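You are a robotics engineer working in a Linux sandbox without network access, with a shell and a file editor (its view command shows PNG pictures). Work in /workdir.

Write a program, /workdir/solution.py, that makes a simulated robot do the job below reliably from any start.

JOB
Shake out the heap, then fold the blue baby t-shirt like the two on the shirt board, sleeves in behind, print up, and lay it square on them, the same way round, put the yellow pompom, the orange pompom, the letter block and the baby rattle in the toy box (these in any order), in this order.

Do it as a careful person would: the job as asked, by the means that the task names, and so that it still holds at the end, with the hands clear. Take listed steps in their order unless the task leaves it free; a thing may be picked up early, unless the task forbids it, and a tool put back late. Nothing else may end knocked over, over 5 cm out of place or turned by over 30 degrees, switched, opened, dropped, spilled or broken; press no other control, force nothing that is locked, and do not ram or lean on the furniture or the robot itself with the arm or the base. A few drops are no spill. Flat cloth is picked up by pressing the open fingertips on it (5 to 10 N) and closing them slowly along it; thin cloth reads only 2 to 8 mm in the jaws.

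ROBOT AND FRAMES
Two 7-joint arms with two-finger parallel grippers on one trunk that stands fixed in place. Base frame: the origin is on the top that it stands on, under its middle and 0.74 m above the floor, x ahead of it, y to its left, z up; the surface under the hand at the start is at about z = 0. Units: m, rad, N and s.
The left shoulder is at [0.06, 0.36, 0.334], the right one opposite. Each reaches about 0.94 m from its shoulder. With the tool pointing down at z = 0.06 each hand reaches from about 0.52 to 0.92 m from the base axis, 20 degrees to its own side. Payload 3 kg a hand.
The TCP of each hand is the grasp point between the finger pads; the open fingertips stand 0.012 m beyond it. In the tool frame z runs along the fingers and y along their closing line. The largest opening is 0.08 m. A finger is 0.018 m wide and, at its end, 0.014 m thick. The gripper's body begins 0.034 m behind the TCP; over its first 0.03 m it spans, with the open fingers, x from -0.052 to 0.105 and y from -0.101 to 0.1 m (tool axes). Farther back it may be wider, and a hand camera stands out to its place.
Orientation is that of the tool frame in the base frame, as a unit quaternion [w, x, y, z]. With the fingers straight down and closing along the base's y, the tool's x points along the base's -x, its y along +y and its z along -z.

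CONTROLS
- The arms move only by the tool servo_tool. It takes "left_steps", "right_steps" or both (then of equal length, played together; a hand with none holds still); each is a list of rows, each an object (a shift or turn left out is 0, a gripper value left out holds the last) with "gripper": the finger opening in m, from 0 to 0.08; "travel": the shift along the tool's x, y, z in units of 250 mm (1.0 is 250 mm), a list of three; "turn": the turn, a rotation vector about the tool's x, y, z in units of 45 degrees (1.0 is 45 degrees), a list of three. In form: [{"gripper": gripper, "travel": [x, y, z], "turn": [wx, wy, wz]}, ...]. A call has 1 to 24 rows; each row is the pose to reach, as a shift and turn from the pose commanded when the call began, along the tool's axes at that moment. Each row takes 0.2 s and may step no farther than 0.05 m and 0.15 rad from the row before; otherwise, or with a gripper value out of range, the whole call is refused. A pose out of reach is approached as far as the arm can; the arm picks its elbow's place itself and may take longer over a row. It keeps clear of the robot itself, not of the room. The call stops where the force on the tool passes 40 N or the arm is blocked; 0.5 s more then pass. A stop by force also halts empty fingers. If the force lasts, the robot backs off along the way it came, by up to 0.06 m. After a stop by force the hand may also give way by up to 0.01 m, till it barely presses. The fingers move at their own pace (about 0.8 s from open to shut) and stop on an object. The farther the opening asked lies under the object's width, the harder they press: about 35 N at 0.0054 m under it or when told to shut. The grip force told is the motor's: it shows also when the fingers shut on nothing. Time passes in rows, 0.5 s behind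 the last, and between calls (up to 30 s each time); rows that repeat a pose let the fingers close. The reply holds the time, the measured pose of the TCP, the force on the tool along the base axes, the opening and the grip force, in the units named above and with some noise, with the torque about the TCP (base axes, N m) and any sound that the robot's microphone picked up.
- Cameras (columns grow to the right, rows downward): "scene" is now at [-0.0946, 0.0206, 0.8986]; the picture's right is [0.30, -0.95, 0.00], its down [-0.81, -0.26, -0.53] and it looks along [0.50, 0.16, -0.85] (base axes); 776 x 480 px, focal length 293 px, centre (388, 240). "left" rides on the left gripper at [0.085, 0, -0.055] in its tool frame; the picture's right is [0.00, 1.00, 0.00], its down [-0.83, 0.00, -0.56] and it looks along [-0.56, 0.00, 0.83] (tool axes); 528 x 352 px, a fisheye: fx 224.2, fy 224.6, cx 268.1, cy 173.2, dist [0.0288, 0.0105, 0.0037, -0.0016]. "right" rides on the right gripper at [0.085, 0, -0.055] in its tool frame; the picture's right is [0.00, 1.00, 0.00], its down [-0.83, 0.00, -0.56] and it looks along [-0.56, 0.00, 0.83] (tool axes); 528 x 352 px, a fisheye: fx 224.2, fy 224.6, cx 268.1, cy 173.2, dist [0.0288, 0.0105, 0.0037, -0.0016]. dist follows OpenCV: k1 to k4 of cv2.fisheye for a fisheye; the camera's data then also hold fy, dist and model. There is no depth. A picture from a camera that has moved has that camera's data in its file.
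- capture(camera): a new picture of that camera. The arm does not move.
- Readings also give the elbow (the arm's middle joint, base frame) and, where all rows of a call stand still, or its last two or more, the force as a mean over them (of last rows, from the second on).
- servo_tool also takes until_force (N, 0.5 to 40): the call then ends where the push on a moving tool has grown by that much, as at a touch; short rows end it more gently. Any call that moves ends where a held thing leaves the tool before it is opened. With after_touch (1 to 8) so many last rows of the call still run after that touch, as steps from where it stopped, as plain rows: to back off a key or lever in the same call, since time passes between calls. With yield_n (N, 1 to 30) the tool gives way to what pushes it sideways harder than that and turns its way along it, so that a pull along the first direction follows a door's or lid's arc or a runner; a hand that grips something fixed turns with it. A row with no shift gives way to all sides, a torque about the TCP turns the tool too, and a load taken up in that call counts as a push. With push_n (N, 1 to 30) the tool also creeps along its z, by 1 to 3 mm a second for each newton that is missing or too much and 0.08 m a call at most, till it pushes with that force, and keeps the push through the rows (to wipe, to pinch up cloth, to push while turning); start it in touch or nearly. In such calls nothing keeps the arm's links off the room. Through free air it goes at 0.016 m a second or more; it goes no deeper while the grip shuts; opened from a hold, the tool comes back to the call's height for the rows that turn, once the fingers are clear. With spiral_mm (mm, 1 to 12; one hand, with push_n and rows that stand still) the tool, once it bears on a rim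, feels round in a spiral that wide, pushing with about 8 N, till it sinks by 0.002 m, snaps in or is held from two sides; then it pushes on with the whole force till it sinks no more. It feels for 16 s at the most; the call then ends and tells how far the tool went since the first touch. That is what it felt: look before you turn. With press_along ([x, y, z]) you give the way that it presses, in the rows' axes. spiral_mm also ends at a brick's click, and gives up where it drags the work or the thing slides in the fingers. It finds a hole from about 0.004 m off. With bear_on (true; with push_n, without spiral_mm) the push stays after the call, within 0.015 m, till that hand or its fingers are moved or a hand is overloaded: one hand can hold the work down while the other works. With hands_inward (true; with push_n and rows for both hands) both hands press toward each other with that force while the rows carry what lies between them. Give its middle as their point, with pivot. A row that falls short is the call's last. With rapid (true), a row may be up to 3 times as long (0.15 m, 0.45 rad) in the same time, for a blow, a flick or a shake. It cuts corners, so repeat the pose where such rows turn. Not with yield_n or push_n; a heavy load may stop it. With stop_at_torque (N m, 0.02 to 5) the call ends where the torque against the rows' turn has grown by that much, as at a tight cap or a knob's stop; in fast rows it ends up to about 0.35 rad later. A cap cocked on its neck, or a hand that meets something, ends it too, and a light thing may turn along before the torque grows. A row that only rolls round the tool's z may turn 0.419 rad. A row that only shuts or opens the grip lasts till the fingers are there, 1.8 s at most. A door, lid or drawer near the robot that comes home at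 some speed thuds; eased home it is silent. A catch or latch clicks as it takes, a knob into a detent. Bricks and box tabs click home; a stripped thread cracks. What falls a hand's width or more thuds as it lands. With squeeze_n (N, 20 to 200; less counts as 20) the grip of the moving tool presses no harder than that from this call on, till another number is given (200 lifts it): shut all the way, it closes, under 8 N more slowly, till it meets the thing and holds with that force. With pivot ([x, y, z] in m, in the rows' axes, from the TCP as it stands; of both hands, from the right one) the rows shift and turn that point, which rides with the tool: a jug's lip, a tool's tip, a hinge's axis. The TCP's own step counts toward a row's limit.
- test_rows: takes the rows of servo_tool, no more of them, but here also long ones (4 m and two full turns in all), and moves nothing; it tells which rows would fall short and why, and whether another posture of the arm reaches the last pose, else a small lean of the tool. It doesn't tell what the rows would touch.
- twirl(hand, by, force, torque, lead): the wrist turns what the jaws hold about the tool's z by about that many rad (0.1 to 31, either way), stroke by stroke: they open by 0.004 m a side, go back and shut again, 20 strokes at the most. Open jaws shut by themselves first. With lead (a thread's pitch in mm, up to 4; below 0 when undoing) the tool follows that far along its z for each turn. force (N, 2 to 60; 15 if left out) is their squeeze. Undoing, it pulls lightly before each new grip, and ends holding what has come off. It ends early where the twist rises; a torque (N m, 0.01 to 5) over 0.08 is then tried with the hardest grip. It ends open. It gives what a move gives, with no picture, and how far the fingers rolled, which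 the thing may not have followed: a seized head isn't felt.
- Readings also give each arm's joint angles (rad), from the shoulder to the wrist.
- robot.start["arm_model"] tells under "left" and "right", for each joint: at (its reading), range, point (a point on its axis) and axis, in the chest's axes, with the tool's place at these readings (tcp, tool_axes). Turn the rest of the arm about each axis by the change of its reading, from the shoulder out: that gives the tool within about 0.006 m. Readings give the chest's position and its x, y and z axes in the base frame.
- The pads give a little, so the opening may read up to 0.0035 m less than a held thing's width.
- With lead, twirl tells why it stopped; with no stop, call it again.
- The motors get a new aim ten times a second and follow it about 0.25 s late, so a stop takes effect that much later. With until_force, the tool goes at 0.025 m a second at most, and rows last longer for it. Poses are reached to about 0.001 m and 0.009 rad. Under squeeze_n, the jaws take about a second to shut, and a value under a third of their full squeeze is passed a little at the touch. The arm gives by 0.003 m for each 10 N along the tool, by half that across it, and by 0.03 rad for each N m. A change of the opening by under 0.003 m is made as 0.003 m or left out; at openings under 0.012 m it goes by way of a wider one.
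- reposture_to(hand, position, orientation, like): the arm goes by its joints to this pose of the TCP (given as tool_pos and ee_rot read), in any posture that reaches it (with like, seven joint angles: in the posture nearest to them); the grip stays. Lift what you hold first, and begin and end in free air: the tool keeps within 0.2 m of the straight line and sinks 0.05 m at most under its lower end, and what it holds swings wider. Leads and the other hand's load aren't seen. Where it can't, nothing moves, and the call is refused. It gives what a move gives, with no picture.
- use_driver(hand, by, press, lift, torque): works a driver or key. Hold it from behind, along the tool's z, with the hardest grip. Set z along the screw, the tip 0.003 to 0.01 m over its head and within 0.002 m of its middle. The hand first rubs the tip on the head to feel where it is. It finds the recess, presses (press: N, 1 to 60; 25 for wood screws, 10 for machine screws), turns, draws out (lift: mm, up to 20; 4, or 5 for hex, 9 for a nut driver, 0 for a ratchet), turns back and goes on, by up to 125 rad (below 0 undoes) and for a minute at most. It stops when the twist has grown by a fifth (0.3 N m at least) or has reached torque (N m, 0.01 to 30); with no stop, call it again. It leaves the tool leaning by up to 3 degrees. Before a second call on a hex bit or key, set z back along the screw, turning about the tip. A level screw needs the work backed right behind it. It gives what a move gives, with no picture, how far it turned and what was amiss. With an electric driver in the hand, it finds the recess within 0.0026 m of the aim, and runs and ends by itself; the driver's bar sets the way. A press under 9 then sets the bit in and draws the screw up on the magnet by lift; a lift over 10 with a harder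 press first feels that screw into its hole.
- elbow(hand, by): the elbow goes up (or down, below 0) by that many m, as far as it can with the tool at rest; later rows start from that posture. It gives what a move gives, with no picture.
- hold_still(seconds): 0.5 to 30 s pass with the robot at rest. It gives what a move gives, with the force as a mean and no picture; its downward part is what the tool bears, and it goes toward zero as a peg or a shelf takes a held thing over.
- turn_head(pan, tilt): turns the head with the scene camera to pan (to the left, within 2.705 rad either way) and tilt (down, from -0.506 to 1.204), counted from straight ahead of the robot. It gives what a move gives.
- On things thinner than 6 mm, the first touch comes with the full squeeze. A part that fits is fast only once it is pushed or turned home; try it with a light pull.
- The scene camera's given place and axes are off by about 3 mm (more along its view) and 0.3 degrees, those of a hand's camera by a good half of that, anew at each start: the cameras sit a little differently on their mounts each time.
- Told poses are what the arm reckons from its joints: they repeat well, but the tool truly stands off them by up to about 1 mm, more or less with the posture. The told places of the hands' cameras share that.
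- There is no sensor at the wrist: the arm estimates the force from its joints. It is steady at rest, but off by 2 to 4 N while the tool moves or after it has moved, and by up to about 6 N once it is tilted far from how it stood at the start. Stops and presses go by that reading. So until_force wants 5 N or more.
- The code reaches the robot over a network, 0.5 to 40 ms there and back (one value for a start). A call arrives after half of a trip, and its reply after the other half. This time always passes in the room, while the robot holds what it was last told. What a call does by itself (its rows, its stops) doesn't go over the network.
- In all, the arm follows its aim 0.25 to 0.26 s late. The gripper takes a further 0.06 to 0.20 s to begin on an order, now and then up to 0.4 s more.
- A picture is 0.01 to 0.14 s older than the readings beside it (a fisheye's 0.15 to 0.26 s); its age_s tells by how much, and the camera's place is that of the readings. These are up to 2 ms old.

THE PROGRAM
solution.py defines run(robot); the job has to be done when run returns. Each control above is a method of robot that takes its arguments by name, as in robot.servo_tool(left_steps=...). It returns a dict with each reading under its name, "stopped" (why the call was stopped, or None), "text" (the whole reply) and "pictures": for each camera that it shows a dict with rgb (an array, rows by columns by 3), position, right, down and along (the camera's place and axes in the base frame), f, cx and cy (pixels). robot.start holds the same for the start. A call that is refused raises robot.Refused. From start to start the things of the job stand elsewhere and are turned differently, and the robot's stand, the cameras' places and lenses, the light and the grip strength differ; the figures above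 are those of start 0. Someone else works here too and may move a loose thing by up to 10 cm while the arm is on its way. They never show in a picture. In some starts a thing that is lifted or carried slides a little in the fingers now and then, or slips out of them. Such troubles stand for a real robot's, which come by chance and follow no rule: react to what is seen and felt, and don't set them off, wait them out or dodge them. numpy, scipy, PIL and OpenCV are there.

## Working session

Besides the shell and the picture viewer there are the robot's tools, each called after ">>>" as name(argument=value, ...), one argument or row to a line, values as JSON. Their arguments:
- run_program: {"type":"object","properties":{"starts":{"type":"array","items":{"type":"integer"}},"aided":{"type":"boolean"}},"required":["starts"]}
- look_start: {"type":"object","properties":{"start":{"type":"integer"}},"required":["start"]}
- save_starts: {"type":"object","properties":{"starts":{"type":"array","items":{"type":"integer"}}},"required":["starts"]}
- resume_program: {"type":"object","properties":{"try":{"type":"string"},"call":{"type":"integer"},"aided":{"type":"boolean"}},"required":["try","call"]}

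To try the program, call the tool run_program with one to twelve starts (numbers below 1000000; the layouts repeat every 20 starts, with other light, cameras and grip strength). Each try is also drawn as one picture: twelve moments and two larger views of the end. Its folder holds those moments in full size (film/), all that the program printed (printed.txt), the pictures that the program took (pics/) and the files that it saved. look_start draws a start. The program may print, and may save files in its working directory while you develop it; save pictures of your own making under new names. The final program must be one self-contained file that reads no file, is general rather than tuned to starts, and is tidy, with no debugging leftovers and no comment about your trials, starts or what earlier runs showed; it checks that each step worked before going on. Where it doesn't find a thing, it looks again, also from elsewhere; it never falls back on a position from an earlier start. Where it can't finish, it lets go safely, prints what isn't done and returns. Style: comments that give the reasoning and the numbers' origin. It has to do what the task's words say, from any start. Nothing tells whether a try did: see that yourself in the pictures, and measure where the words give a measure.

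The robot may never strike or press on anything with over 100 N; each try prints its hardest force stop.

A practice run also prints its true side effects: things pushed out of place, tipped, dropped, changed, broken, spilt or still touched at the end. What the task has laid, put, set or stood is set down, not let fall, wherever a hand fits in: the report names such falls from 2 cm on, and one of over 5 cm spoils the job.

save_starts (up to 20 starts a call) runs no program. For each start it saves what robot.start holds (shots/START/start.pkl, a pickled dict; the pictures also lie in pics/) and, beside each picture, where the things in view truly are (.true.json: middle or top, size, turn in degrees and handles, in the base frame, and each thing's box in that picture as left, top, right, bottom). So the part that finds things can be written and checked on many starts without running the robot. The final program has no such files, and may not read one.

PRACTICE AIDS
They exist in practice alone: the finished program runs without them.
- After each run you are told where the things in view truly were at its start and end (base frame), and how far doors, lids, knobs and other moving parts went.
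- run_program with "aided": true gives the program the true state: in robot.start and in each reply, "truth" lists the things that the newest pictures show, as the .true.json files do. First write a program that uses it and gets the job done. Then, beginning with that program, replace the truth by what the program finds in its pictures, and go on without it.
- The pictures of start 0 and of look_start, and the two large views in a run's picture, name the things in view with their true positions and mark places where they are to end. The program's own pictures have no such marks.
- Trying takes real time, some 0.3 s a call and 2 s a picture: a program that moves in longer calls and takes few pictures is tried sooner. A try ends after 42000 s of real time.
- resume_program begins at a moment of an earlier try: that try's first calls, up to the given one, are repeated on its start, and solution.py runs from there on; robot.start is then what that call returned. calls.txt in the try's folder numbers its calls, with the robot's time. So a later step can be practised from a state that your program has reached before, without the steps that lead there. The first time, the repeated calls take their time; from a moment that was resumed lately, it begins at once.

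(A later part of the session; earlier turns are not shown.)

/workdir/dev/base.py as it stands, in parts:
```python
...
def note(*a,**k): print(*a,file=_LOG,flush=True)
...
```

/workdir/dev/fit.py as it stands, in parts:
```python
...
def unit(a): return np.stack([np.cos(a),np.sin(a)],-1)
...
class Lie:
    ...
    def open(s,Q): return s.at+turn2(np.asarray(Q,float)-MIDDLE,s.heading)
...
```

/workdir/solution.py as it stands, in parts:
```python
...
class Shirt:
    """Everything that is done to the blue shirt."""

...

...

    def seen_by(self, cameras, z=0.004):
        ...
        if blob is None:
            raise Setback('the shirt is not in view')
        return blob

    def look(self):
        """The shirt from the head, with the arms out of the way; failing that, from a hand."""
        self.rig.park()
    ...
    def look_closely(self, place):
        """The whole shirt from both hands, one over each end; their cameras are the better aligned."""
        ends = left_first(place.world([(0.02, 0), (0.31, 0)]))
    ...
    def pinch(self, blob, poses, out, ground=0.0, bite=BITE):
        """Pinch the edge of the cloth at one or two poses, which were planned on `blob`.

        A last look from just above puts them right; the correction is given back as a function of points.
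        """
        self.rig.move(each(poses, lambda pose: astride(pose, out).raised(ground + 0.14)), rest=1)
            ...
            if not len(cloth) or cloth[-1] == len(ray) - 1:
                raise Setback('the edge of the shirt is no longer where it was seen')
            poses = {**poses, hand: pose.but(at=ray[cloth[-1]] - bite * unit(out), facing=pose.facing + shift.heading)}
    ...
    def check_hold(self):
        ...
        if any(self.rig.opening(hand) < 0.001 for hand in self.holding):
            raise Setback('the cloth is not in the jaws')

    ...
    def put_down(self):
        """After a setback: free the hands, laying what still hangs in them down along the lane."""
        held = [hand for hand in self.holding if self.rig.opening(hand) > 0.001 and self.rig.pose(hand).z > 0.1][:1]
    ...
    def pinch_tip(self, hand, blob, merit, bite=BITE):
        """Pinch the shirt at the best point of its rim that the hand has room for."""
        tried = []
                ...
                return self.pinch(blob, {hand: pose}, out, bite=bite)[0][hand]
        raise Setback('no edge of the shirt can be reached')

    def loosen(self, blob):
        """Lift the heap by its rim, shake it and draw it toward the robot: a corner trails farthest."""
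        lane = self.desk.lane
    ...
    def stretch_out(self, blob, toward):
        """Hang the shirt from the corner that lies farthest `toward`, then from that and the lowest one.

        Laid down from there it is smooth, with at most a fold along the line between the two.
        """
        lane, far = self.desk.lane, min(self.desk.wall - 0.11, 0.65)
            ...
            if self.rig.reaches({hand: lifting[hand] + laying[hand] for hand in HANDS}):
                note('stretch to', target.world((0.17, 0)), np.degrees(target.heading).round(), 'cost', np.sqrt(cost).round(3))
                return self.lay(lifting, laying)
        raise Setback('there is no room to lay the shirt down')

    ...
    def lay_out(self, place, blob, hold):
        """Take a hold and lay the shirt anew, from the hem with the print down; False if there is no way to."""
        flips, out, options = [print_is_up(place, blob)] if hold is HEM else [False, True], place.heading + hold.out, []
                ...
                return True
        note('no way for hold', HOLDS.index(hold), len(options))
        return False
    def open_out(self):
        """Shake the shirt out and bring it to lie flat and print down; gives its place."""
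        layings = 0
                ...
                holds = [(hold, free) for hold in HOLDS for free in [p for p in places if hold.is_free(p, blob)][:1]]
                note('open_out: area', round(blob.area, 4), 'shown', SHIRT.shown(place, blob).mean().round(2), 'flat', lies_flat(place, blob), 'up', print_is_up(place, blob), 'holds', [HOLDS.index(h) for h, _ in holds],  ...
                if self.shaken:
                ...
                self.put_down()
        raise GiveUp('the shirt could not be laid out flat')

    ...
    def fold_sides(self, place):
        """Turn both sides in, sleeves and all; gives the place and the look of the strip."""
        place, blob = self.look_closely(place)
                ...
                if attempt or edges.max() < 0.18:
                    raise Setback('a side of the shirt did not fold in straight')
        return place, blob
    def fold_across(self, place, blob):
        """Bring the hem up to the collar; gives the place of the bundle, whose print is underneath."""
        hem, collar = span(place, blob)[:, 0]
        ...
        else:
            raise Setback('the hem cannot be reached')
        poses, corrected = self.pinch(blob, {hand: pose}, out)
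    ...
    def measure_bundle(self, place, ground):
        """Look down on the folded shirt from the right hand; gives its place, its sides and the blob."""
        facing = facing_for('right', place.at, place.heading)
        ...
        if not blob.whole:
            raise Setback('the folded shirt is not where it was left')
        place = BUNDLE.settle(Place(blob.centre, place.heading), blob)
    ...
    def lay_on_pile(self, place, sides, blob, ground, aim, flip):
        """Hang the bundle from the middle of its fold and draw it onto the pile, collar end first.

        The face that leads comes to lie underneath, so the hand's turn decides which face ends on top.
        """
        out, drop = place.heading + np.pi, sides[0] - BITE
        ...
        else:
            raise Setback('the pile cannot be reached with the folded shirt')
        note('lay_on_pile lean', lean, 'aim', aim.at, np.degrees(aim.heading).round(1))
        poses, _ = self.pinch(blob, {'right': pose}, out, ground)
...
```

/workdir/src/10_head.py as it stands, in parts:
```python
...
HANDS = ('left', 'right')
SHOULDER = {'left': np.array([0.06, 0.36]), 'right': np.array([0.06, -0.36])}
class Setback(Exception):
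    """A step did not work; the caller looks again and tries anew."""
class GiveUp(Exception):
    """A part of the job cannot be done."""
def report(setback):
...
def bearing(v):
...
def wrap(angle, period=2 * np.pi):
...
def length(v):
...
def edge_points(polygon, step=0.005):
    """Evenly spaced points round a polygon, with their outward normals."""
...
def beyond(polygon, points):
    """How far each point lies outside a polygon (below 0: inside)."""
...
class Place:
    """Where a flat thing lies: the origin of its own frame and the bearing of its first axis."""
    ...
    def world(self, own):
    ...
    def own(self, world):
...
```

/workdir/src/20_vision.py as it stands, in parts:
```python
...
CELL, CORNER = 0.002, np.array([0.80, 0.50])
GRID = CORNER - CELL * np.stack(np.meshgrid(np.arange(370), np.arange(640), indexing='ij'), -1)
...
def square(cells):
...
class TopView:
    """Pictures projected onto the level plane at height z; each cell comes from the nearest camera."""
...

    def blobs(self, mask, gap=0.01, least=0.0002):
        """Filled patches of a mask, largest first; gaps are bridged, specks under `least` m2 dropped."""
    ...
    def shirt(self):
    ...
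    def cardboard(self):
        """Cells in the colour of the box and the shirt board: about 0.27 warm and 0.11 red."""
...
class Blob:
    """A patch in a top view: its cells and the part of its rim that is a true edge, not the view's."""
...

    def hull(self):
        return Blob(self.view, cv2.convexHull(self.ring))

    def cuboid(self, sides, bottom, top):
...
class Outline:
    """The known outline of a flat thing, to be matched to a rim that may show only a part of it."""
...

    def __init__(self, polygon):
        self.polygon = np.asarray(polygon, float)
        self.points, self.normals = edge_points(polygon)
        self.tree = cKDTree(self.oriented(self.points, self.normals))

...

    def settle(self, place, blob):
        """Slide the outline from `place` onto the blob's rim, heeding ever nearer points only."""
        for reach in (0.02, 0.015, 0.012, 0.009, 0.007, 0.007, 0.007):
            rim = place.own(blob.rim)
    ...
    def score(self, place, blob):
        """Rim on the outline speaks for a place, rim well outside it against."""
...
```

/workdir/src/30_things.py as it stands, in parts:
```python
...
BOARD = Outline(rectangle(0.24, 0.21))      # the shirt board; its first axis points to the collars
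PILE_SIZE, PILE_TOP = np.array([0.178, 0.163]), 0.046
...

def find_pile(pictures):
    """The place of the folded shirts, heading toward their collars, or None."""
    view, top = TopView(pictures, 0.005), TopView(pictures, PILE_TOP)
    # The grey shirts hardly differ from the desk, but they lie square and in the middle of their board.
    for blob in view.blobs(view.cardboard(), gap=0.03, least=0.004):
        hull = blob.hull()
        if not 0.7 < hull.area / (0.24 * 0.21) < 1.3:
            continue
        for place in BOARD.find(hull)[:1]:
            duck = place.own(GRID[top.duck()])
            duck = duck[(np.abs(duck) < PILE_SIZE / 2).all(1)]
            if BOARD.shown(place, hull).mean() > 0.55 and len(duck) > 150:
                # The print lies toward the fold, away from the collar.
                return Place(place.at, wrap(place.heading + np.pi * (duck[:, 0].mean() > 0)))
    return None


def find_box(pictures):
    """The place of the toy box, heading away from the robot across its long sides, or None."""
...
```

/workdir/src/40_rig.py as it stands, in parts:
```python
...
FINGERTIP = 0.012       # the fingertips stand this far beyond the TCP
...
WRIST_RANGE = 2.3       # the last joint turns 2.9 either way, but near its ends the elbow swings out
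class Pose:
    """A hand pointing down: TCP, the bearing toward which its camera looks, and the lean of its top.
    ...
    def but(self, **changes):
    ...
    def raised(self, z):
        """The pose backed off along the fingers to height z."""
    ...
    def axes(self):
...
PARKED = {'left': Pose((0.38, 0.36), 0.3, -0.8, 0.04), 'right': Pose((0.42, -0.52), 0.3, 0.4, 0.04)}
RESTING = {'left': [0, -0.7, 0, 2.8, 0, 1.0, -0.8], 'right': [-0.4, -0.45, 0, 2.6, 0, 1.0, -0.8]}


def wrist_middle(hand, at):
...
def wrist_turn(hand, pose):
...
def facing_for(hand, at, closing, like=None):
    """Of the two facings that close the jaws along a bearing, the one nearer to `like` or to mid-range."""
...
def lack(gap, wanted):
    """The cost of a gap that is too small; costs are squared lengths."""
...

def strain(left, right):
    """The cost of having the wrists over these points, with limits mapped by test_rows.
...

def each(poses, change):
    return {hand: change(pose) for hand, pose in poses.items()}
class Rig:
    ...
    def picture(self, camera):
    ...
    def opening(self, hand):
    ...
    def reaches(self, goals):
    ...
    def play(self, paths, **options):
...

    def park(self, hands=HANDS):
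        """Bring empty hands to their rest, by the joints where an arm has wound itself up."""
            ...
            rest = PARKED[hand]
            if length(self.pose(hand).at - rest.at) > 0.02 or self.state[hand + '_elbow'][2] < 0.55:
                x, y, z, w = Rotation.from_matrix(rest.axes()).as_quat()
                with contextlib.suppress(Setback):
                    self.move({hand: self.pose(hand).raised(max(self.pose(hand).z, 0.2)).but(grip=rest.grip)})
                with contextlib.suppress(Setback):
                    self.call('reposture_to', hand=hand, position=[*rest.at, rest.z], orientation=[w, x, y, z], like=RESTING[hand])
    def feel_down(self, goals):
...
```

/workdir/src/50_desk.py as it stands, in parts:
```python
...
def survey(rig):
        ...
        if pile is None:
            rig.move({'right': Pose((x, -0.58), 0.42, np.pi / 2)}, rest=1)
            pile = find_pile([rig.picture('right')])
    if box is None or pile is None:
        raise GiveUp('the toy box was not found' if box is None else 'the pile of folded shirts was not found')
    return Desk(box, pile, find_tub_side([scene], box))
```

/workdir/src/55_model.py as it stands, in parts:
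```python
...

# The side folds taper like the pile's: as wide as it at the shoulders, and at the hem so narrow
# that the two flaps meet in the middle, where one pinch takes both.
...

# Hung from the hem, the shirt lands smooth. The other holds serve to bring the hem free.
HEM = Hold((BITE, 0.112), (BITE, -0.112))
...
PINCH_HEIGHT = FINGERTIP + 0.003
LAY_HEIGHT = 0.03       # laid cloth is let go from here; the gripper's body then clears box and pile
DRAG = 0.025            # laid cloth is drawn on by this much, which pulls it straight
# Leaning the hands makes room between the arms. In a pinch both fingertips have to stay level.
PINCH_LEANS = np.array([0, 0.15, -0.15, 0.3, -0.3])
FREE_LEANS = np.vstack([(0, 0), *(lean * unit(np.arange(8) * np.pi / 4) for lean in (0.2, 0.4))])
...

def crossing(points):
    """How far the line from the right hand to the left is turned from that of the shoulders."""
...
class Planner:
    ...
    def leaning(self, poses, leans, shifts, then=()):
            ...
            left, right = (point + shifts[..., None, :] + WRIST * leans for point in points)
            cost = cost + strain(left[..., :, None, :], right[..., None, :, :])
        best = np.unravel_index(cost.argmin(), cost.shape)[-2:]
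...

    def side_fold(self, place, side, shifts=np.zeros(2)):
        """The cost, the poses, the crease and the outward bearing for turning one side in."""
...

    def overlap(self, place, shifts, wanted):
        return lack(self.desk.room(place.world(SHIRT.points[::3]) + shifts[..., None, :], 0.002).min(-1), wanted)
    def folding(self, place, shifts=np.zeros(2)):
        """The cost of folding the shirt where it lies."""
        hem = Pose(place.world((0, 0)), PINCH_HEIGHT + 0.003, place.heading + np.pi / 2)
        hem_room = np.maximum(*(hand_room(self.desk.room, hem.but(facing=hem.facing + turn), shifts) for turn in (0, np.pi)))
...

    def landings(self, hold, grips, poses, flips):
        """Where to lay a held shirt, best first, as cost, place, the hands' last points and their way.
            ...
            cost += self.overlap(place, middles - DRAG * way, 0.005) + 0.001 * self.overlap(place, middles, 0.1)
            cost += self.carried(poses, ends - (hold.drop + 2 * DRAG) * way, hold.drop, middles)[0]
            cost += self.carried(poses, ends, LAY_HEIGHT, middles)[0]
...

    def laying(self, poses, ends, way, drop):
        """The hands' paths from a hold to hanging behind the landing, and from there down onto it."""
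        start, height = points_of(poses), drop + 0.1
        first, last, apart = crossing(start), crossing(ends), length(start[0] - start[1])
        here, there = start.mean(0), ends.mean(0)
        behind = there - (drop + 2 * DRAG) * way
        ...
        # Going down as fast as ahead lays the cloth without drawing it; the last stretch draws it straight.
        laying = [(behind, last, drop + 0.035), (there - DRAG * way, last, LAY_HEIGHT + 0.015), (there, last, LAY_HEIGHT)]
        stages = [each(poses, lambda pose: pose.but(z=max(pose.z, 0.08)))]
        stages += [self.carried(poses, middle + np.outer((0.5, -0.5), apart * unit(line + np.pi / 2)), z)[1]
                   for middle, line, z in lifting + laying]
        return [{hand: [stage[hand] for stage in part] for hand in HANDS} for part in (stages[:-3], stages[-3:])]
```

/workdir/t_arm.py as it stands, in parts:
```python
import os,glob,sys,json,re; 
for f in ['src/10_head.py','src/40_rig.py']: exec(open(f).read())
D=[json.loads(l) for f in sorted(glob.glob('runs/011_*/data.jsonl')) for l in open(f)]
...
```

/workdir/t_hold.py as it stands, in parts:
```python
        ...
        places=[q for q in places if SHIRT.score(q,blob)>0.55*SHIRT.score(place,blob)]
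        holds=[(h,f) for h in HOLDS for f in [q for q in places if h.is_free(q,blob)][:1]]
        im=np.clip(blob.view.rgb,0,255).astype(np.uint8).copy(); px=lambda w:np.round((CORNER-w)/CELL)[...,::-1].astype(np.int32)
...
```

View /workdir/pics/a.png

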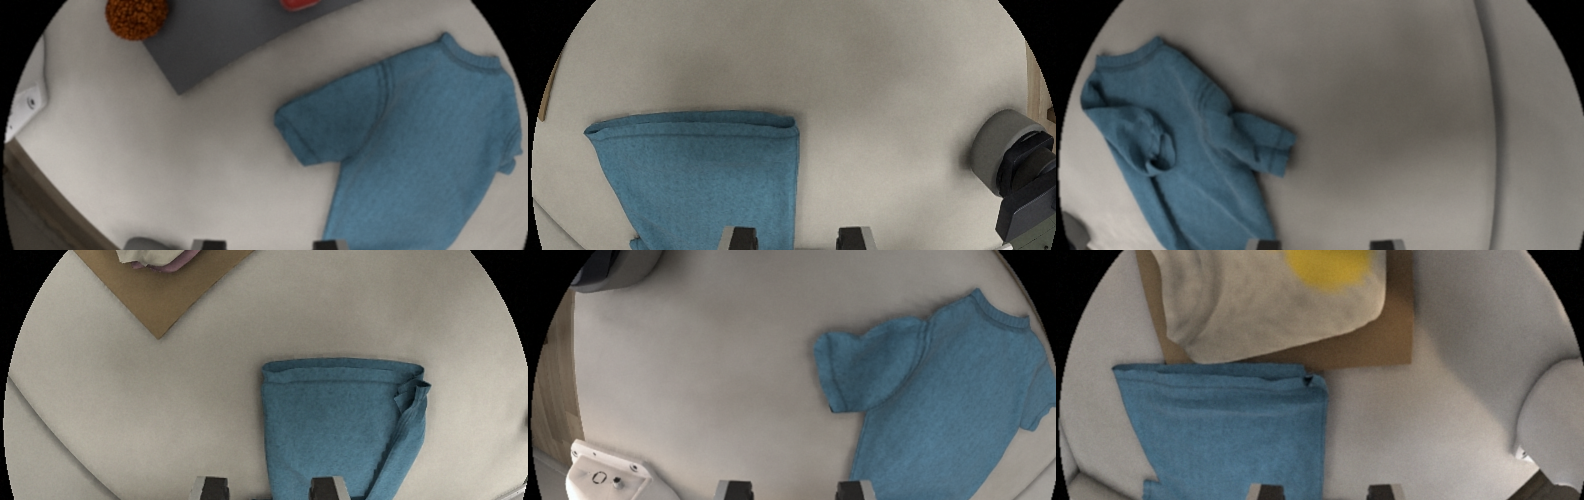

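```bash
cd /workdir; mkdir -p bak; cp -r src bak/src_012; python3 - <<'E'
def sub(path, old, new, count=1):
    s=open(path).read()
    assert old in s, (path, old[:60])
    open(path,'w').write(s.replace(old,new,count))

# ---- vision
sub('src/20_vision.py','''    def __init__(self, polygon):
        self.polygon = np.asarray(polygon, float)
        self.points, self.normals = edge_points(polygon)
''','''    def __init__(self, polygon, part=slice(None)):
        self.polygon = np.asarray(polygon, float)
        self.points, self.normals = (values[part] for values in edge_points(polygon))
''')
sub('src/20_vision.py','''    def settle(self, place, blob):
        """Slide the outline from `place` onto the blob's rim, heeding ever nearer points only."""
        for reach in (0.02, 0.015, 0.012, 0.009, 0.007, 0.007, 0.007):''','''    def settle(self, place, blob, within=0.02):
        """Slide the outline from `place` onto the blob's rim, heeding ever nearer points only."""
        for reach in np.maximum(within * 0.75 ** np.arange(8), 0.007):''')
sub('src/20_vision.py','''    def hull(self):
        return Blob(self.view, cv2.convexHull(self.ring))
''','''    def hull(self, *others):
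        return Blob(self.view, cv2.convexHull(np.vstack([blob.ring for blob in (self, *others)])))
''')

# ---- things
s=open('src/30_things.py').read()
a,b=s.index('def find_pile'),s.index('def find_box')
s=s[:a]+'''def find_pile(pictures):
    """The place of the folded shirts, heading toward their collars, or None."""
    view, top = TopView(pictures, 0.005), TopView(pictures, PILE_TOP)
    # The grey shirts hardly differ from the desk, but they lie square and in the middle of their board.
    for duck in top.blobs(top.duck(), least=0.0008):
        # They may hide stretches of the board's margin, so all its pieces round the print are taken.
        pieces = view.blobs(view.cardboard() & (length(GRID - duck.centre) < 0.21), least=0.0004)
        board = pieces[0].hull(*pieces) if pieces else None
        if board and 0.7 < board.area / (0.24 * 0.21) < 1.3:
            place = BOARD.find(board)[0]
            if BOARD.shown(place, board).mean() > 0.55 and length(duck.centre - place.at) < 0.07:
                # The print lies toward the fold, away from the collar.
                return Place(place.at, wrap(place.heading + np.pi * (place.own(duck.centre)[0] > 0)))
    return None


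'''+s[b:]
open('src/30_things.py','w').write(s)

# ---- rig
sub('src/40_rig.py',"""'right': [-0.4, -0.45, 0, 2.6, 0, 1.0, -0.8]}
""","""'right': [-0.4, -0.45, 0, 2.6, 0, 1.0, -0.8]}
RESTING_ELBOW = {'left': np.array([-0.08, 0.36, 0.63]), 'right': np.array([0, -0.335, 0.655])}
""")
s=open('src/40_rig.py').read()
a,b=s.index('def strain'),s.index('def each')
s=s[:a]+'''def strain(left, right, z):
    """The cost of having the wrists over these points and the TCPs at height z; test_rows gave the limits.

    A wrist stays 0.3 from its shoulder, 0.27 from the other, and 0.21 from the other arm. Upper arm and
    forearm span 0.69, and the wrist stands 0.088 beyond them; at z = 0.127 it is level with the shoulder.
    """
    cost, farthest = 0, 0.088 + np.sqrt(0.69 ** 2 - (z - 0.127) ** 2)
    for shoulder, wrist, other in ((SHOULDER['left'], left, right), (SHOULDER['right'], right, left)):
        arm, other = wrist - shoulder, other - shoulder
        reach = length(arm)
        nearest = arm * np.clip((arm * other).sum(-1) / reach ** 2, 0, 1)[..., None]
        # The elbow can often dodge the other hand, so that limit counts for less.
        cost = (cost + lack(reach, 0.3) + lack(farthest, reach) + lack(length(other), 0.27)
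                + 0.3 * lack(length(other - nearest), 0.21))
    return cost


def overhead(hand, at, z):
    """The pose in which a hand's camera looks nearly straight down on a point, from 0.08 over z."""
    out = unit(bearing(at - SHOULDER[hand]))
    return Pose(at + 0.05 * out, z, bearing(out), 0.04, 0.35 * out)


'''+s[b:]
s=s.replace('''    def park(self, hands=HANDS):''','''    def aim_for(self, goals, **options):
        """Go as far toward the goals as the arms can, where it doesn't matter exactly how far that is."""
        with contextlib.suppress(Setback):
            self.move(goals, **options)

    def park(self, hands=HANDS):''')
s=s.replace('''            if length(self.pose(hand).at - rest.at) > 0.02 or self.state[hand + '_elbow'][2] < 0.55:
                x, y, z, w = Rotation.from_matrix(rest.axes()).as_quat()
                with contextlib.suppress(Setback):
                    self.move({hand: self.pose(hand).raised(max(self.pose(hand).z, 0.2)).but(grip=rest.grip)})
''','''            if length(self.pose(hand).at - rest.at) > 0.02 or length(self.state[hand + '_elbow'] - RESTING_ELBOW[hand]) > 0.13:
                x, y, z, w = Rotation.from_matrix(rest.axes()).as_quat()
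                if self.pose(hand).z < 0.2:
                    self.aim_for({hand: self.pose(hand).raised(0.2).but(grip=rest.grip)})
''')
open('src/40_rig.py','w').write(s)

sub('src/50_desk.py',"rig.move({'right': Pose((x, -0.58), 0.42, np.pi / 2)}, rest=1)","rig.move({'right': overhead('right', np.array([x, -0.48]), 0.45)}, rest=1)")

# ---- model
s=open('src/55_model.py').read()
a,b=s.index('# The side folds taper'),s.index('# Hung from the hem')
s=s[:a]+'''# The strip is as wide as the pile. It tapers a little, so that the lower half hides behind the upper.
SIDE_CREASE = np.array([(0, 0.072), (0.32, 0.079)])
SIDE_GRIPS = np.array([(0.022, 0.128 - BITE), (0.232, 0.206 - BITE)])
# The cross fold leaves as much as the pile is long, after its bend has taken up some 0.01.
CROSS_CREASE = np.array([(0.156, 0), (0.156, 1)])
CROSS_GRIPS = np.array([(BITE, 0.06), (BITE, -0.06)])


class Hold:
    """Two points by which the shirt hangs open, because it lies to one side of their line."""

    def __init__(self, *grips):
        self.grips = np.array(grips)
        line = Place(self.grips.mean(0), bearing(self.grips[1] - self.grips[0]) + np.pi / 2)
        if line.own((SHIRT_LENGTH / 2, 0))[0] > 0:
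            line.heading += np.pi
        ahead, aside = line.own(SHIRT.points).T
        self.out, self.drop = line.heading, -ahead.min()
        near = (ahead > -0.06) & (np.abs(aside) < length(self.grips[1] - self.grips[0]) / 2 + 0.035)
        self.edge, self.half = Outline(SHIRT.polygon, near), aside[near] > 0

    def find(self, places, blob):
        """A place of the shirt at which its own edge shows round both points, or None."""
        # Pleats may have drawn this edge a few cm toward the rest of the shirt.
        for place in places + [self.edge.settle(place, blob, within=0.04) for place in places[:1]]:
            shown = self.edge.shown(place, blob)
            if (min(shown[self.half].mean(), shown[~self.half].mean()) > (0.5 if self is HEM else 0.4)
                    and beyond(blob.polygon, place.world(self.grips)).max() < 0.008):
                return place
        return None


'''+s[b:]
s=s.replace('''LAY_HEIGHT = 0.03       # laid cloth is let go from here; the gripper's body then clears box and pile
''','''LAY_HEIGHT = FINGERTIP + 0.008      # laid cloth is let go just over its two layers
''')
s=s.replace('''DRAG = 0.025            # laid cloth is drawn on by this much, which pulls it straight
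''','''DRAG = 0.025            # laid cloth is drawn on by this much, which pulls it straight
WIPE = 0.03             # the opened jaws go on by this much, which lays the held edge down
''')
s=s.replace("cost = cost + strain(left[..., :, None, :], right[..., None, :, :])","cost = cost + strain(left[..., :, None, :], right[..., None, :, :], poses['left'].z)")
a,b=s.index('    def side_fold'),s.index('    def overlap')
s=s[:a]+'''    def fold(self, grips, crease, shifts=np.zeros(2)):
        """The cost, the poses, the crease and the outward bearing for carrying two points over a crease."""
        out = bearing(grips[0] - mirrored(grips[0], crease))
        ways = [self.pinch(points, out, shifts, then=[mirrored(points, crease)])
                for points in (grips, grips[::-1]) if abs(crossing(points)) < MOST_CROSSING]
        return np.min([way[0] for way in ways], 0), min(ways, key=lambda way: way[0].min())[1], crease, out

    def side_fold(self, place, side, shifts=np.zeros(2)):
        return self.fold(place.world(SIDE_GRIPS * (1, side)), place.world(SIDE_CREASE * (1, side)), shifts)

'''+s[b:]
a,b=s.index("        hem = Pose(place.world((0, 0))"),s.index('    def landings')
s=s[:a]+'''        return (self.overlap(place, shifts, 0.012) + sum(self.side_fold(place, side, shifts)[0] for side in (1, -1))
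                + self.fold(place.world(CROSS_GRIPS), place.world(CROSS_CREASE), shifts)[0])

'''+s[b:]
s=s.replace("ends - (hold.drop + 2 * DRAG) * way, hold.drop, middles)","ends - (hold.drop + 2 * DRAG) * way, hold.drop + 0.1, middles)")
s=s.replace('''    def laying(self, poses, ends, way, drop):
        """The hands' paths from a hold to hanging behind the landing, and from there down onto it."""
        start, height = points_of(poses), drop + 0.1
        first, last, apart = crossing(start), crossing(ends), length(start[0] - start[1])
''','''    def spread(self, poses, middle, line, apart, z):
        return self.carried(poses, middle + np.outer((0.5, -0.5), apart * unit(line + np.pi / 2)), z)[1]

    def laying(self, poses, ends, way, drop):
        """The hands' paths from a hold to hanging behind the landing, and from there down onto it."""
        start, height = points_of(poses), drop + 0.11
        first, last, apart = crossing(start), crossing(ends), length(start[0] - start[1])
''')
s=s.replace("(there - DRAG * way, last, LAY_HEIGHT + 0.015)","(there - DRAG * way, last, LAY_HEIGHT + 0.02)")
s=s.replace('''        stages += [self.carried(poses, middle + np.outer((0.5, -0.5), apart * unit(line + np.pi / 2)), z)[1]
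                   for middle, line, z in lifting + laying]
''','''        stages += [self.spread(poses, middle, line, apart, z) for middle, line, z in lifting + laying]
''')
open('src/55_model.py','w').write(s)
E
cat > src/60_shirt.py <<'E'


# ---------------------------------------------------------------- handling the shirt

def edge_near(on_cloth, at, out, bite, slide):
    """A point near `at` that lies `bite` inside an edge facing `out`; it may slide along that edge."""
    runs, found = np.arange(-0.06, 0.05, 0.002), []
    for aside in np.arange(-slide, slide + 0.001, 0.005):
        ray = Place(at, out).world(np.column_stack([runs, np.full(len(runs), aside)]))
        # The middle half of a finger has to be on the cloth.
        inside = np.all([on_cloth(ray + side * unit(out + np.pi / 2)) for side in (-0.004, 0.004)], 0)
        last = len(runs) - 1 - inside[::-1].argmax()
        if 8 <= last < len(runs) - 1 and inside[last - 8:last].all():
            # The edge of a corner that is tucked under falls back faster than this allows for.
            found.append((runs[last] - 0.7 * abs(aside), ray[last] - bite * unit(out)))
    if not found:
        raise Setback('the edge of the shirt is no longer where it was seen')
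    return max(found, key=lambda option: option[0])[1]


class Shirt:
    """Everything that is done to the blue shirt."""

    def __init__(self, rig, desk):
        self.rig, self.desk, self.plan = rig, desk, Planner(desk)
        self.holding, self.shaken, self.tolerated = set(), False, 0.02 ** 2

    # ---- looking

    def seen_by(self, cameras, z=0.004):
        blob = TopView([self.rig.picture(camera) for camera in cameras], z).shirt()
        if blob is None:
            raise Setback('the shirt is not in view')
        return blob

    def look(self):
        """The shirt from the head, with the arms out of the way; failing that, from a hand."""
        self.rig.park()
        try:
            return self.seen_by(['scene'])
        except Setback:
            self.rig.move({'left': Pose((0.3, 0.2), 0.45, -0.5), 'right': Pose((0.3, -0.3), 0.45, 0)}, rest=1)
            return self.seen_by(HANDS)

    def look_closely(self, place):
        """The whole shirt from both hands, one over each end; their cameras are the better aligned."""
        ends = left_first(place.world([(0.02, 0), (0.31, 0)]))
        self.rig.aim_for(self.plan.carried(self.plan.pinch(ends, place.heading + np.pi / 2)[1], ends, 0.27)[1], rest=1)
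        return self.seen_by(HANDS, 0.006)

    # ---- handling cloth

    def pinch(self, blob, poses, out, ground=0.0, bite=BITE, slide=0.03):
        """Pinch the edge of the cloth at one or two poses, which were planned on `blob`.

        A last look from just above puts them right; the correction is given back as a function of points.
        """
        self.rig.move(each(poses, lambda pose: astride(pose, out).raised(ground + 0.14)), rest=1)
        near = self.seen_by(poses, ground + 0.004)
        known = Outline(blob.polygon - blob.centre)
        shift = known.settle(Place(blob.centre, 0), near)
        if np.mean(np.abs(beyond(known.polygon, shift.own(near.rim))) < 0.008) < 0.6:
            shift = Place(blob.centre, 0)

        def corrected(points):
            return shift.world(points - blob.centre)

        def on_cloth(points):
            return np.where(near.view.sees(points), beyond(near.polygon, points), beyond(known.polygon, shift.own(points))) < 0

        out += shift.heading
        poses = each(poses, lambda pose: pose.but(at=edge_near(on_cloth, corrected(pose.at), out, bite, slide),
                                                  facing=pose.facing + shift.heading))
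        self.rig.move(each(poses, lambda pose: astride(pose, out).raised(ground + 0.045)))
        self.rig.feel_down(each(poses, lambda pose: astride(pose, out).raised(ground + 0.006)))
        # The hand follows the closing jaws so that the inner finger stands still and drags nothing.
        paths = {}
        for hand in poses:
            start = self.rig.pose(hand)
            paths[hand] = [start.but(at=start.at - unit(out) * t * PINCH_OPENING / 2, grip=(1 - t) * PINCH_OPENING)
                           for t in (0, 0, 0.2, 0.4, 0.6, 0.8, 1)]
        self.holding |= set(poses)
        self.rig.play(paths, push_n=7)
        self.rig.grip(dict.fromkeys(poses, 0))
        self.check_hold()
        return {hand: pose.but(z=self.rig.pose(hand).z, grip=0) for hand, pose in poses.items()}, corrected

    def check_hold(self):
        # Empty jaws read 0; the thinnest hold reads 0.0015.
        if any(self.rig.opening(hand) < 0.0007 for hand in self.holding):
            raise Setback('the cloth is not in the jaws')

    def carry(self, goals, **options):
        self.rig.move(goals, **options)
        self.check_hold()

    def release(self, hands, way=np.zeros(2), room=None):
        """Let go, and wipe the edge that stood in the jaws down along `way`, as far as there is room."""
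        self.rig.grip({hand: self.rig.opening(hand) + 0.014 for hand in hands})
        self.holding -= set(hands)
        room, goals = room or self.desk.room, {}
        for hand in hands:
            pose, runs = self.rig.pose(hand), np.linspace(0, WIPE, 7)[:, None] * way
            # The leading finger ends 0.025 ahead of the TCP.
            free = (hand_room(room, pose, runs) > 0.002) & (room(pose.at + runs + 0.025 * way, pose.z - FINGERTIP) > 0.004)
            pose = pose.but(at=pose.at + runs[max(np.cumprod(free).sum() - 1, 0)])
            goals[hand] = [pose, pose, pose.but(z=pose.z + 0.04), pose.but(z=pose.z + 0.09, grip=PINCH_OPENING)]
        self.rig.aim_for(goals, step=0.03)

    def shake(self, times):
        """Jerk the hands down and up by 0.08, as fast as rows go."""
        paths = {}
        for hand in self.holding:
            pose = self.rig.pose(hand)
            paths[hand] = [pose.but(z=pose.z - 0.08), pose] * times + [pose]
        self.rig.play(paths, rapid=True)
        self.check_hold()

    def put_down(self):
        """After a setback: free the hands, laying what still hangs in them down along the lane."""
        held = [hand for hand in self.holding if self.rig.opening(hand) > 0.0007 and self.rig.pose(hand).z > 0.1][:1]
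        free = [hand for hand in HANDS if hand not in held]
        self.holding = set()
        self.rig.grip(dict.fromkeys(free, PINCH_OPENING))
        self.rig.park(free)
        for hand in held:
            pose, facing = self.rig.pose(hand), -0.6 if hand == 'left' else 0.6
            self.rig.aim_for({hand: [pose.but(z=0.45, lean=(0, 0)), Pose((0.53, self.desk.lane), 0.45, facing),
                                     Pose((0.3, self.desk.lane), 0.06, facing)]})
            self.release([hand])

    # ---- shaking out

    def pinch_tip(self, hand, blob, merit, bite=BITE):
        """Pinch the shirt at the best point of its rim that the hand has room for."""
        tried = []
        for point in blob.rim[np.argsort(-merit(blob.rim))]:
            if any(length(point - other) < 0.025 for other in tried):
                continue
            tried.append(point)
            out = bearing(point - blob.points[length(blob.points - point) < 0.045].mean(0))
            at = point - bite * unit(out)
            pose = Pose(at, PINCH_HEIGHT, facing_for(hand, at, out, like=-0.5 if hand == 'left' else 0.4))
            start = astride(pose, out)
            if (hand_room(self.desk.room, start) > 0.004 and self.desk.room(start.at, 0.005) > -0.004
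                    and self.rig.reaches({hand: [start.raised(0.14), start, pose]})):
                return self.pinch(blob, {hand: pose}, out, bite=bite, slide=0.015)[0][hand]
        raise Setback('no edge of the shirt can be reached')

    def loosen(self, blob):
        """Lift the heap by its rim, shake it and draw it toward the robot: a corner trails farthest."""
        lane = self.desk.lane
        self.rig.move({'left': Pose(blob.centre - 0.02 * unit(-0.5), 0.28, -0.5, PINCH_OPENING)}, rest=1)
        blob = self.seen_by(['left'], 0.012)
        # A deep grip would lift the heap as a clump, so the point that stands out most is taken.
        pose = self.pinch_tip('left', blob, lambda rim: length(rim - blob.centre), bite=0.03)
        # From corner to corner the shirt is 0.43 long.
        high = Pose((0.45, lane + 0.02), 0.53, -0.6)
        self.carry({'left': [pose.but(z=0.15), high]})
        self.shake(3)
        self.shaken = True
        self.carry({'left': [high.but(at=(0.53, lane), z=0.45), high.but(at=(0.53, lane), z=0.36), high.but(at=(0.21, lane), z=0.04)]})
        self.release(['left'])

    def stretch_out(self, blob, toward):
        """Hang the shirt from the corner that lies farthest `toward`, then from that and the lowest one.

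        Laid down from there it is smooth, with at most a fold along the line between the two.
        """
        lane, far = self.desk.lane, min(self.desk.wall - 0.11, 0.65)
        pose = self.pinch_tip('right', blob, lambda rim: rim @ unit(toward))
        high, low = Pose((0.27, lane), 0.55, 0.3), Pose((far, lane), 0.05, 0)
        self.carry({'right': [pose.but(z=0.15), high]})
        self.shake(3)
        self.carry({'right': [high.but(at=(0.22, lane), z=0.44), low]})
        poses = {'left': self.pinch_tip('left', self.seen_by(['scene'], 0.008), lambda rim: -rim[:, 0]), 'right': low}
        # The left hand swings away from the right arm; then both draw apart till the cloth is taut.
        apart, middle, line = length(poses['left'].at - low.at), np.array([0.45, lane + 0.1]), 0.9
        hanging = self.plan.spread(poses, middle, line, apart - 0.02, 0.36)
        self.carry({hand: [poses[hand].but(z=0.1, at=poses[hand].at - (0.01 * (hand == 'right'), 0)), hanging[hand]] for hand in HANDS})
        poses = self.tauten(hanging, min(apart + 0.05, 0.4))
        # It is planned for as if held by the sleeves, when most of it hangs under the hands.
        hold = Hold(*[(0.235, side * length(poses['left'].at - poses['right'].at) / 2) for side in (1, -1)])
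        for cost, target, ends, way in self.plan.landings(hold, hold.grips, poses, (False, True))[:12]:
            lifting, laying = self.plan.laying(poses, ends, way, hold.drop)
            if self.rig.reaches({hand: lifting[hand] + laying[hand] for hand in HANDS}):
                note('stretch to', target.world((0.17, 0)), np.degrees(target.heading).round(), 'cost', np.sqrt(cost).round(3))
                return self.lay(lifting, laying, way)
        raise Setback('there is no room to lay the shirt down')

    def tauten(self, poses, most):
        """Draw the hands apart till the cloth pulls, or to the most that can lie between them."""
        line = poses['left'].at - poses['right'].at
        if most - length(line) < 0.006:
            return poses
        step, signs = unit(bearing(line)), {'left': 0.5, 'right': -0.5}
        goals = {hand: poses[hand].but(at=poses[hand].at + signs[hand] * (most - length(line)) * step) for hand in HANDS}
        slack = 0.008 if self.rig.play(self.rig.paths(goals, 0.008, 0.1), until_force=5) else 0
        self.check_hold()
        return {hand: poses[hand].but(at=self.rig.pose(hand).at - signs[hand] * slack * step) for hand in HANDS}

    # ---- laying out flat, print down

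    def lay(self, lifting, laying, way):
        self.carry(lifting)
        self.shake(2)
        self.carry(laying, step=0.035)
        self.release(HANDS, way)

    def lay_out(self, place, blob, hold):
        """Take a hold and lay the shirt anew, from the hem with the print down; False if there is no way to."""
        flips, out, options = [print_is_up(place, blob)] if hold is HEM else [False, True], place.heading + hold.out, []
        for cost, poses, grips in self.plan.takings(place, hold):
            starts = each(poses, lambda pose: astride(pose, out))
            if (min(hand_room(self.desk.room, pose) for pose in starts.values()) > -0.004
                    and self.rig.reaches(each(starts, lambda pose: [pose.raised(0.14), pose]))):
                options += [(cost + more, *landing, poses) for more, *landing in self.plan.landings(hold, grips, poses, flips)[:8]]
        for cost, target, ends, way, poses in sorted(options, key=lambda option: option[0]):
            lifting, laying = self.plan.laying(poses, ends, way, hold.drop)
            starts = each(poses, lambda pose: astride(pose, out))
            if self.rig.reaches({hand: [starts[hand].raised(0.14), starts[hand], *lifting[hand], *laying[hand]] for hand in HANDS}):
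                self.tolerated = (np.sqrt(self.plan.folding(target)) + 0.02) ** 2
                note('lay_out', HOLDS.index(hold), 'flips', flips, 'from', place.world((0.17, 0)), np.degrees(place.heading).round(), 'to', target.world((0.17, 0)), np.degrees(target.heading).round(), 'cost', np.sqrt(cost).round(3), 'crossing', np.degrees([crossing(points_of(poses)), crossing(ends)]).round())
                self.lay(*self.plan.laying(self.pinch(blob, poses, out)[0], ends, way, hold.drop), way)
                return True
        note('no way for hold', HOLDS.index(hold), len(options))
        return False

    def open_out(self):
        """Shake the shirt out and bring it to lie flat and print down; gives its place."""
        layings, failed = 0, []
        for _ in range(ROUNDS):
            try:
                blob = self.look()
                places = SHIRT.find(blob)
                place = places[0]
                # A fold across the shirt lets either end match the outline, so close rivals count too.
                places = [rival for rival in places if SHIRT.score(rival, blob) > 0.55 * SHIRT.score(place, blob)]
                holds = [(hold, hold.find(places, blob)) for hold in HOLDS if hold not in failed and self.shaken and layings < 4]
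                note('open_out: area', round(blob.area, 4), 'shown', SHIRT.shown(place, blob).mean().round(2), 'flat', lies_flat(place, blob), 'up', print_is_up(place, blob), 'holds', [HOLDS.index(h) for h, p in holds if p], 'cost', np.sqrt(self.plan.folding(place)).round(3), 'at', place.world((0.17, 0)), np.degrees(place.heading).round())
                if self.shaken and lies_flat(place, blob) and not print_is_up(place, blob) and self.plan.folding(place) < self.tolerated:
                    return place
                for hold, free in holds:
                    # A hold that ends in a setback isn't taken again on the shirt as it lies.
                    failed.append(hold)
                    if free and self.lay_out(free, blob, hold):
                        layings, failed = layings + 1, []
                        break
                else:
                    layings, failed, toward = 0, [], np.pi / 2
                    # Even folded twice the shirt covers more than this.
                    if not self.shaken or blob.area < 0.033:
                        self.loosen(blob)
                        blob, toward = self.look(), 0
                    self.stretch_out(blob, toward)
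            except Setback as setback:
                report(setback)
                self.put_down()
        raise GiveUp('the shirt could not be laid out flat')

    # ---- folding

    def arcs(self, poses, crease, layers):
        """The paths of pinched cloth over a crease to its mirror image, flat enough to leave it slack."""
        goals = {}
        for hand, pose in poses.items():
            end = mirrored(pose.at, crease)
            middle, rise = (pose.at + end) / 2, max(0.4 * length(end - pose.at), RISE)
            # Each layer of the shirt lies about 0.005 thick.
            low = FINGERTIP + 0.005 * (layers + 1)
            goals[hand] = [pose.but(at=middle + (pose.at - middle) * np.cos(t), z=pose.z + (low - pose.z) * t / np.pi + rise * np.sin(t))
                           for t in np.linspace(0, np.pi, 7)[1:]]
        return goals

    def turn_over(self, blob, poses, crease, out, layers, slide):
        poses, corrected = self.pinch(blob, poses, out, slide=slide)
        for h in HANDS: self.rig.picture(h)  # dev
        self.carry(self.arcs(poses, corrected(crease), layers), step=0.03)
        for h in HANDS: self.rig.picture(h)  # dev
        self.release(HANDS, -unit(out))

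    def fold_sides(self, place):
        """Turn both sides in, sleeves and all; gives the place and the look of the strip."""
        blob = self.look_closely(place)
        place = SHIRT.settle(place, blob)
        for layers, side in enumerate((1, -1), 1):
            self.turn_over(blob, *self.plan.side_fold(place, side)[1:], layers + 1, slide=0.02)
            blob = self.look_closely(place)
            edges = np.array([np.max(side * span(place, blob, a, a + 0.06)[:, 1]) for a in np.arange(0, 0.3, 0.06)])
            note('side', side, 'edges', edges, 'length', span(place, blob)[:, 0])
            if edges.max() > 0.13:
                raise Setback('a side of the shirt did not fold in straight')
        return place, blob

    def fold_across(self, place, blob):
        """Bring the hem up to the collar; gives the place of the bundle, whose print is underneath."""
        hem, collar = span(place, blob)[:, 0]
        low, high = span(place, blob, hem + 0.005, hem + 0.03)[:, 1]
        crease = place.world(CROSS_CREASE + ((hem + collar - SHIRT_LENGTH) / 2, 0))
        out, self_note = place.heading + np.pi, note('hem', hem, low, high)
        # Leaning apart, the hands come as close as 0.105.
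        grips = left_first(place.world([(hem + BITE, (low + high + side * max(high - low - 0.026, 0.105)) / 2) for side in (1, -1)]))
        planned = self.plan.fold(grips, crease)[1]
        apart = unit(bearing(planned['left'].at - planned['right'].at))
        for fresh, leans in itertools.product((False, True), ((0.3, 0.3), (0.36, 0.36), (0.2, 0.36), (0.36, 0.2), (0.2, 0.2))):
            if fresh and leans == (0.3, 0.3):
                self.rig.park()
            poses = {hand: planned[hand].but(lean=lean * apart) for hand, lean in zip(HANDS, (leans[0], -leans[1]))}
            arcs = self.arcs(poses, crease, 4)
            if self.rig.reaches({hand: [astride(poses[hand], out).raised(0.14), astride(poses[hand], out), *arcs[hand]] for hand in HANDS}):
                note('cross', fresh, leans, [hand_room(self.desk.room, astride(p, out)).round(3) for p in poses.values()])
                self.turn_over(blob, poses, crease, out, 4, slide=0)
                return Place(place.world((collar - PILE_SIZE[0] / 2, 0)), place.heading)
        raise Setback('the hem cannot be reached')

    # ---- onto the pile

    def measure_bundle(self, place, ground):
        """Look down on the folded shirt from the right hand; gives its place, its sides and the blob."""
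        self.rig.move({'right': overhead('right', place.at, ground + 0.27)}, rest=1)
        blob = self.seen_by(['right'], ground + 0.012)
        if not blob.whole:
            raise Setback('the folded shirt is not where it was left')
        place = BUNDLE.settle(Place(blob.centre, place.heading), blob)
        low, high = span(place, blob)
        note('bundle', place.world((low + high) / 2), np.degrees(place.heading).round(1), 'sides', high - low, 'fill', round(blob.area / np.prod(high - low), 2))
        return Place(place.world((low + high) / 2), place.heading), high - low, blob

    def find_pile_again(self):
        for shift in (0, 0.08, -0.06):
            self.rig.aim_for({'right': overhead('right', self.desk.pile.at + (shift, 0), 0.33 + abs(shift))}, rest=1)
            pile = find_pile([self.rig.picture('right')])
            if pile:
                return pile
        raise Setback('the pile of folded shirts was not found')

    def lay_on_pile(self, place, sides, blob, ground, aim, flip):
        """Hang the bundle from the middle of its fold and draw it onto the pile, collar end first.

        The face that leads comes to lie underneath, so the hand's turn decides which face ends on top.
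        """
        out, drop = place.heading + np.pi, sides[0] - BITE
        at, back = place.world((BITE - sides[0] / 2, 0)), unit(aim.heading)
        turn = aim.heading - place.heading + np.pi * flip
        end_at, low = aim.world((BITE - sides[0] / 2, 0)), PILE_TOP + FINGERTIP + 0.015

        def paths(pose, lean):
            end = Pose(end_at, low + 0.04 * lean, pose.facing + turn, 0, lean * unit(bearing(end_at - SHOULDER['right'])))
            behind = end.but(at=end_at + (drop + 2 * DRAG) * back, z=PILE_TOP + drop + 0.06, lean=(0, 0))
            lifting = [pose.but(z=pose.z + 0.04), pose.but(at=pose.at - drop / 2 * unit(out), z=behind.z, lean=(0, 0)), behind]
            return lifting, [behind.but(z=behind.z - 0.025), end.but(at=end_at + DRAG * back, z=end.z + 0.02), end]

        # Close to its own foot the arm gets down only with the tool's top leaning outward.
        for lean, side in itertools.product((0, 0.1, 0.2, 0.3, 0.4, 0.5), (1, -1)):
            first = facing_for('right', at, out)
            pose = Pose(at, ground + FINGERTIP, first + np.pi * (side < 0))
            lifting, laying = paths(pose, lean)
            if (all(abs(wrist_turn('right', p)) < WRIST_RANGE for p in (pose, *laying))
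                    and self.rig.reaches({'right': [pose.raised(0.15), pose, *lifting, *laying, laying[-1].but(at=end_at - 0.008 * back)]})):
                break
        else:
            raise Setback('the pile cannot be reached with the folded shirt')
        note('lay_on_pile lean', lean, 'aim', aim.at, np.degrees(aim.heading).round(1))
        poses, _ = self.pinch(blob, {'right': pose}, out, ground, slide=0)
        lifting, laying = paths(poses['right'], lean)
        self.carry({'right': lifting}, step=0.03, rest=2)
        self.rig.picture('scene'); self.rig.picture('right'); self.rig.picture('left')  # dev
        self.carry({'right': laying}, step=0.025)
        self.rig.picture('scene'); self.rig.picture('right')  # dev
        self.release(['right'], -back, lambda points, z: np.ones(points.shape[:-1]))


ROUNDS, RISE = 6, 0.04
E
python3 - <<'E'
s=open('/workdir/src/20_vision.py').read()
s=s.replace('''    def blobs(self, mask, gap''','''    def sees(self, points):
        cells = np.clip(np.round((CORNER - points) / CELL).astype(int), 0, np.array(self.seen.shape) - 1)
        return cv2.erode(self.seen.astype(np.uint8), square(5))[cells[..., 0], cells[..., 1]] > 0

    def blobs(self, mask, gap''')
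open('/workdir/src/20_vision.py','w').write(s)
s=open('/workdir/t_hold.py').read()
s=s.replace("holds=[(h,f) for h in HOLDS for f in [q for q in places if h.is_free(q,blob)][:1]]","holds=[(h,f) for h in HOLDS for f in [h.find(places,blob)] if f]")
open('/workdir/t_hold.py','w').write(s)
E
python3 t_hold.py 012_start0:66,88,114,140 012_start3:66,126,164,213 012_start9:67 012_start13:66,93 012_start8:66,87,107 012_start12:66,86
```

```text
(no output)
```

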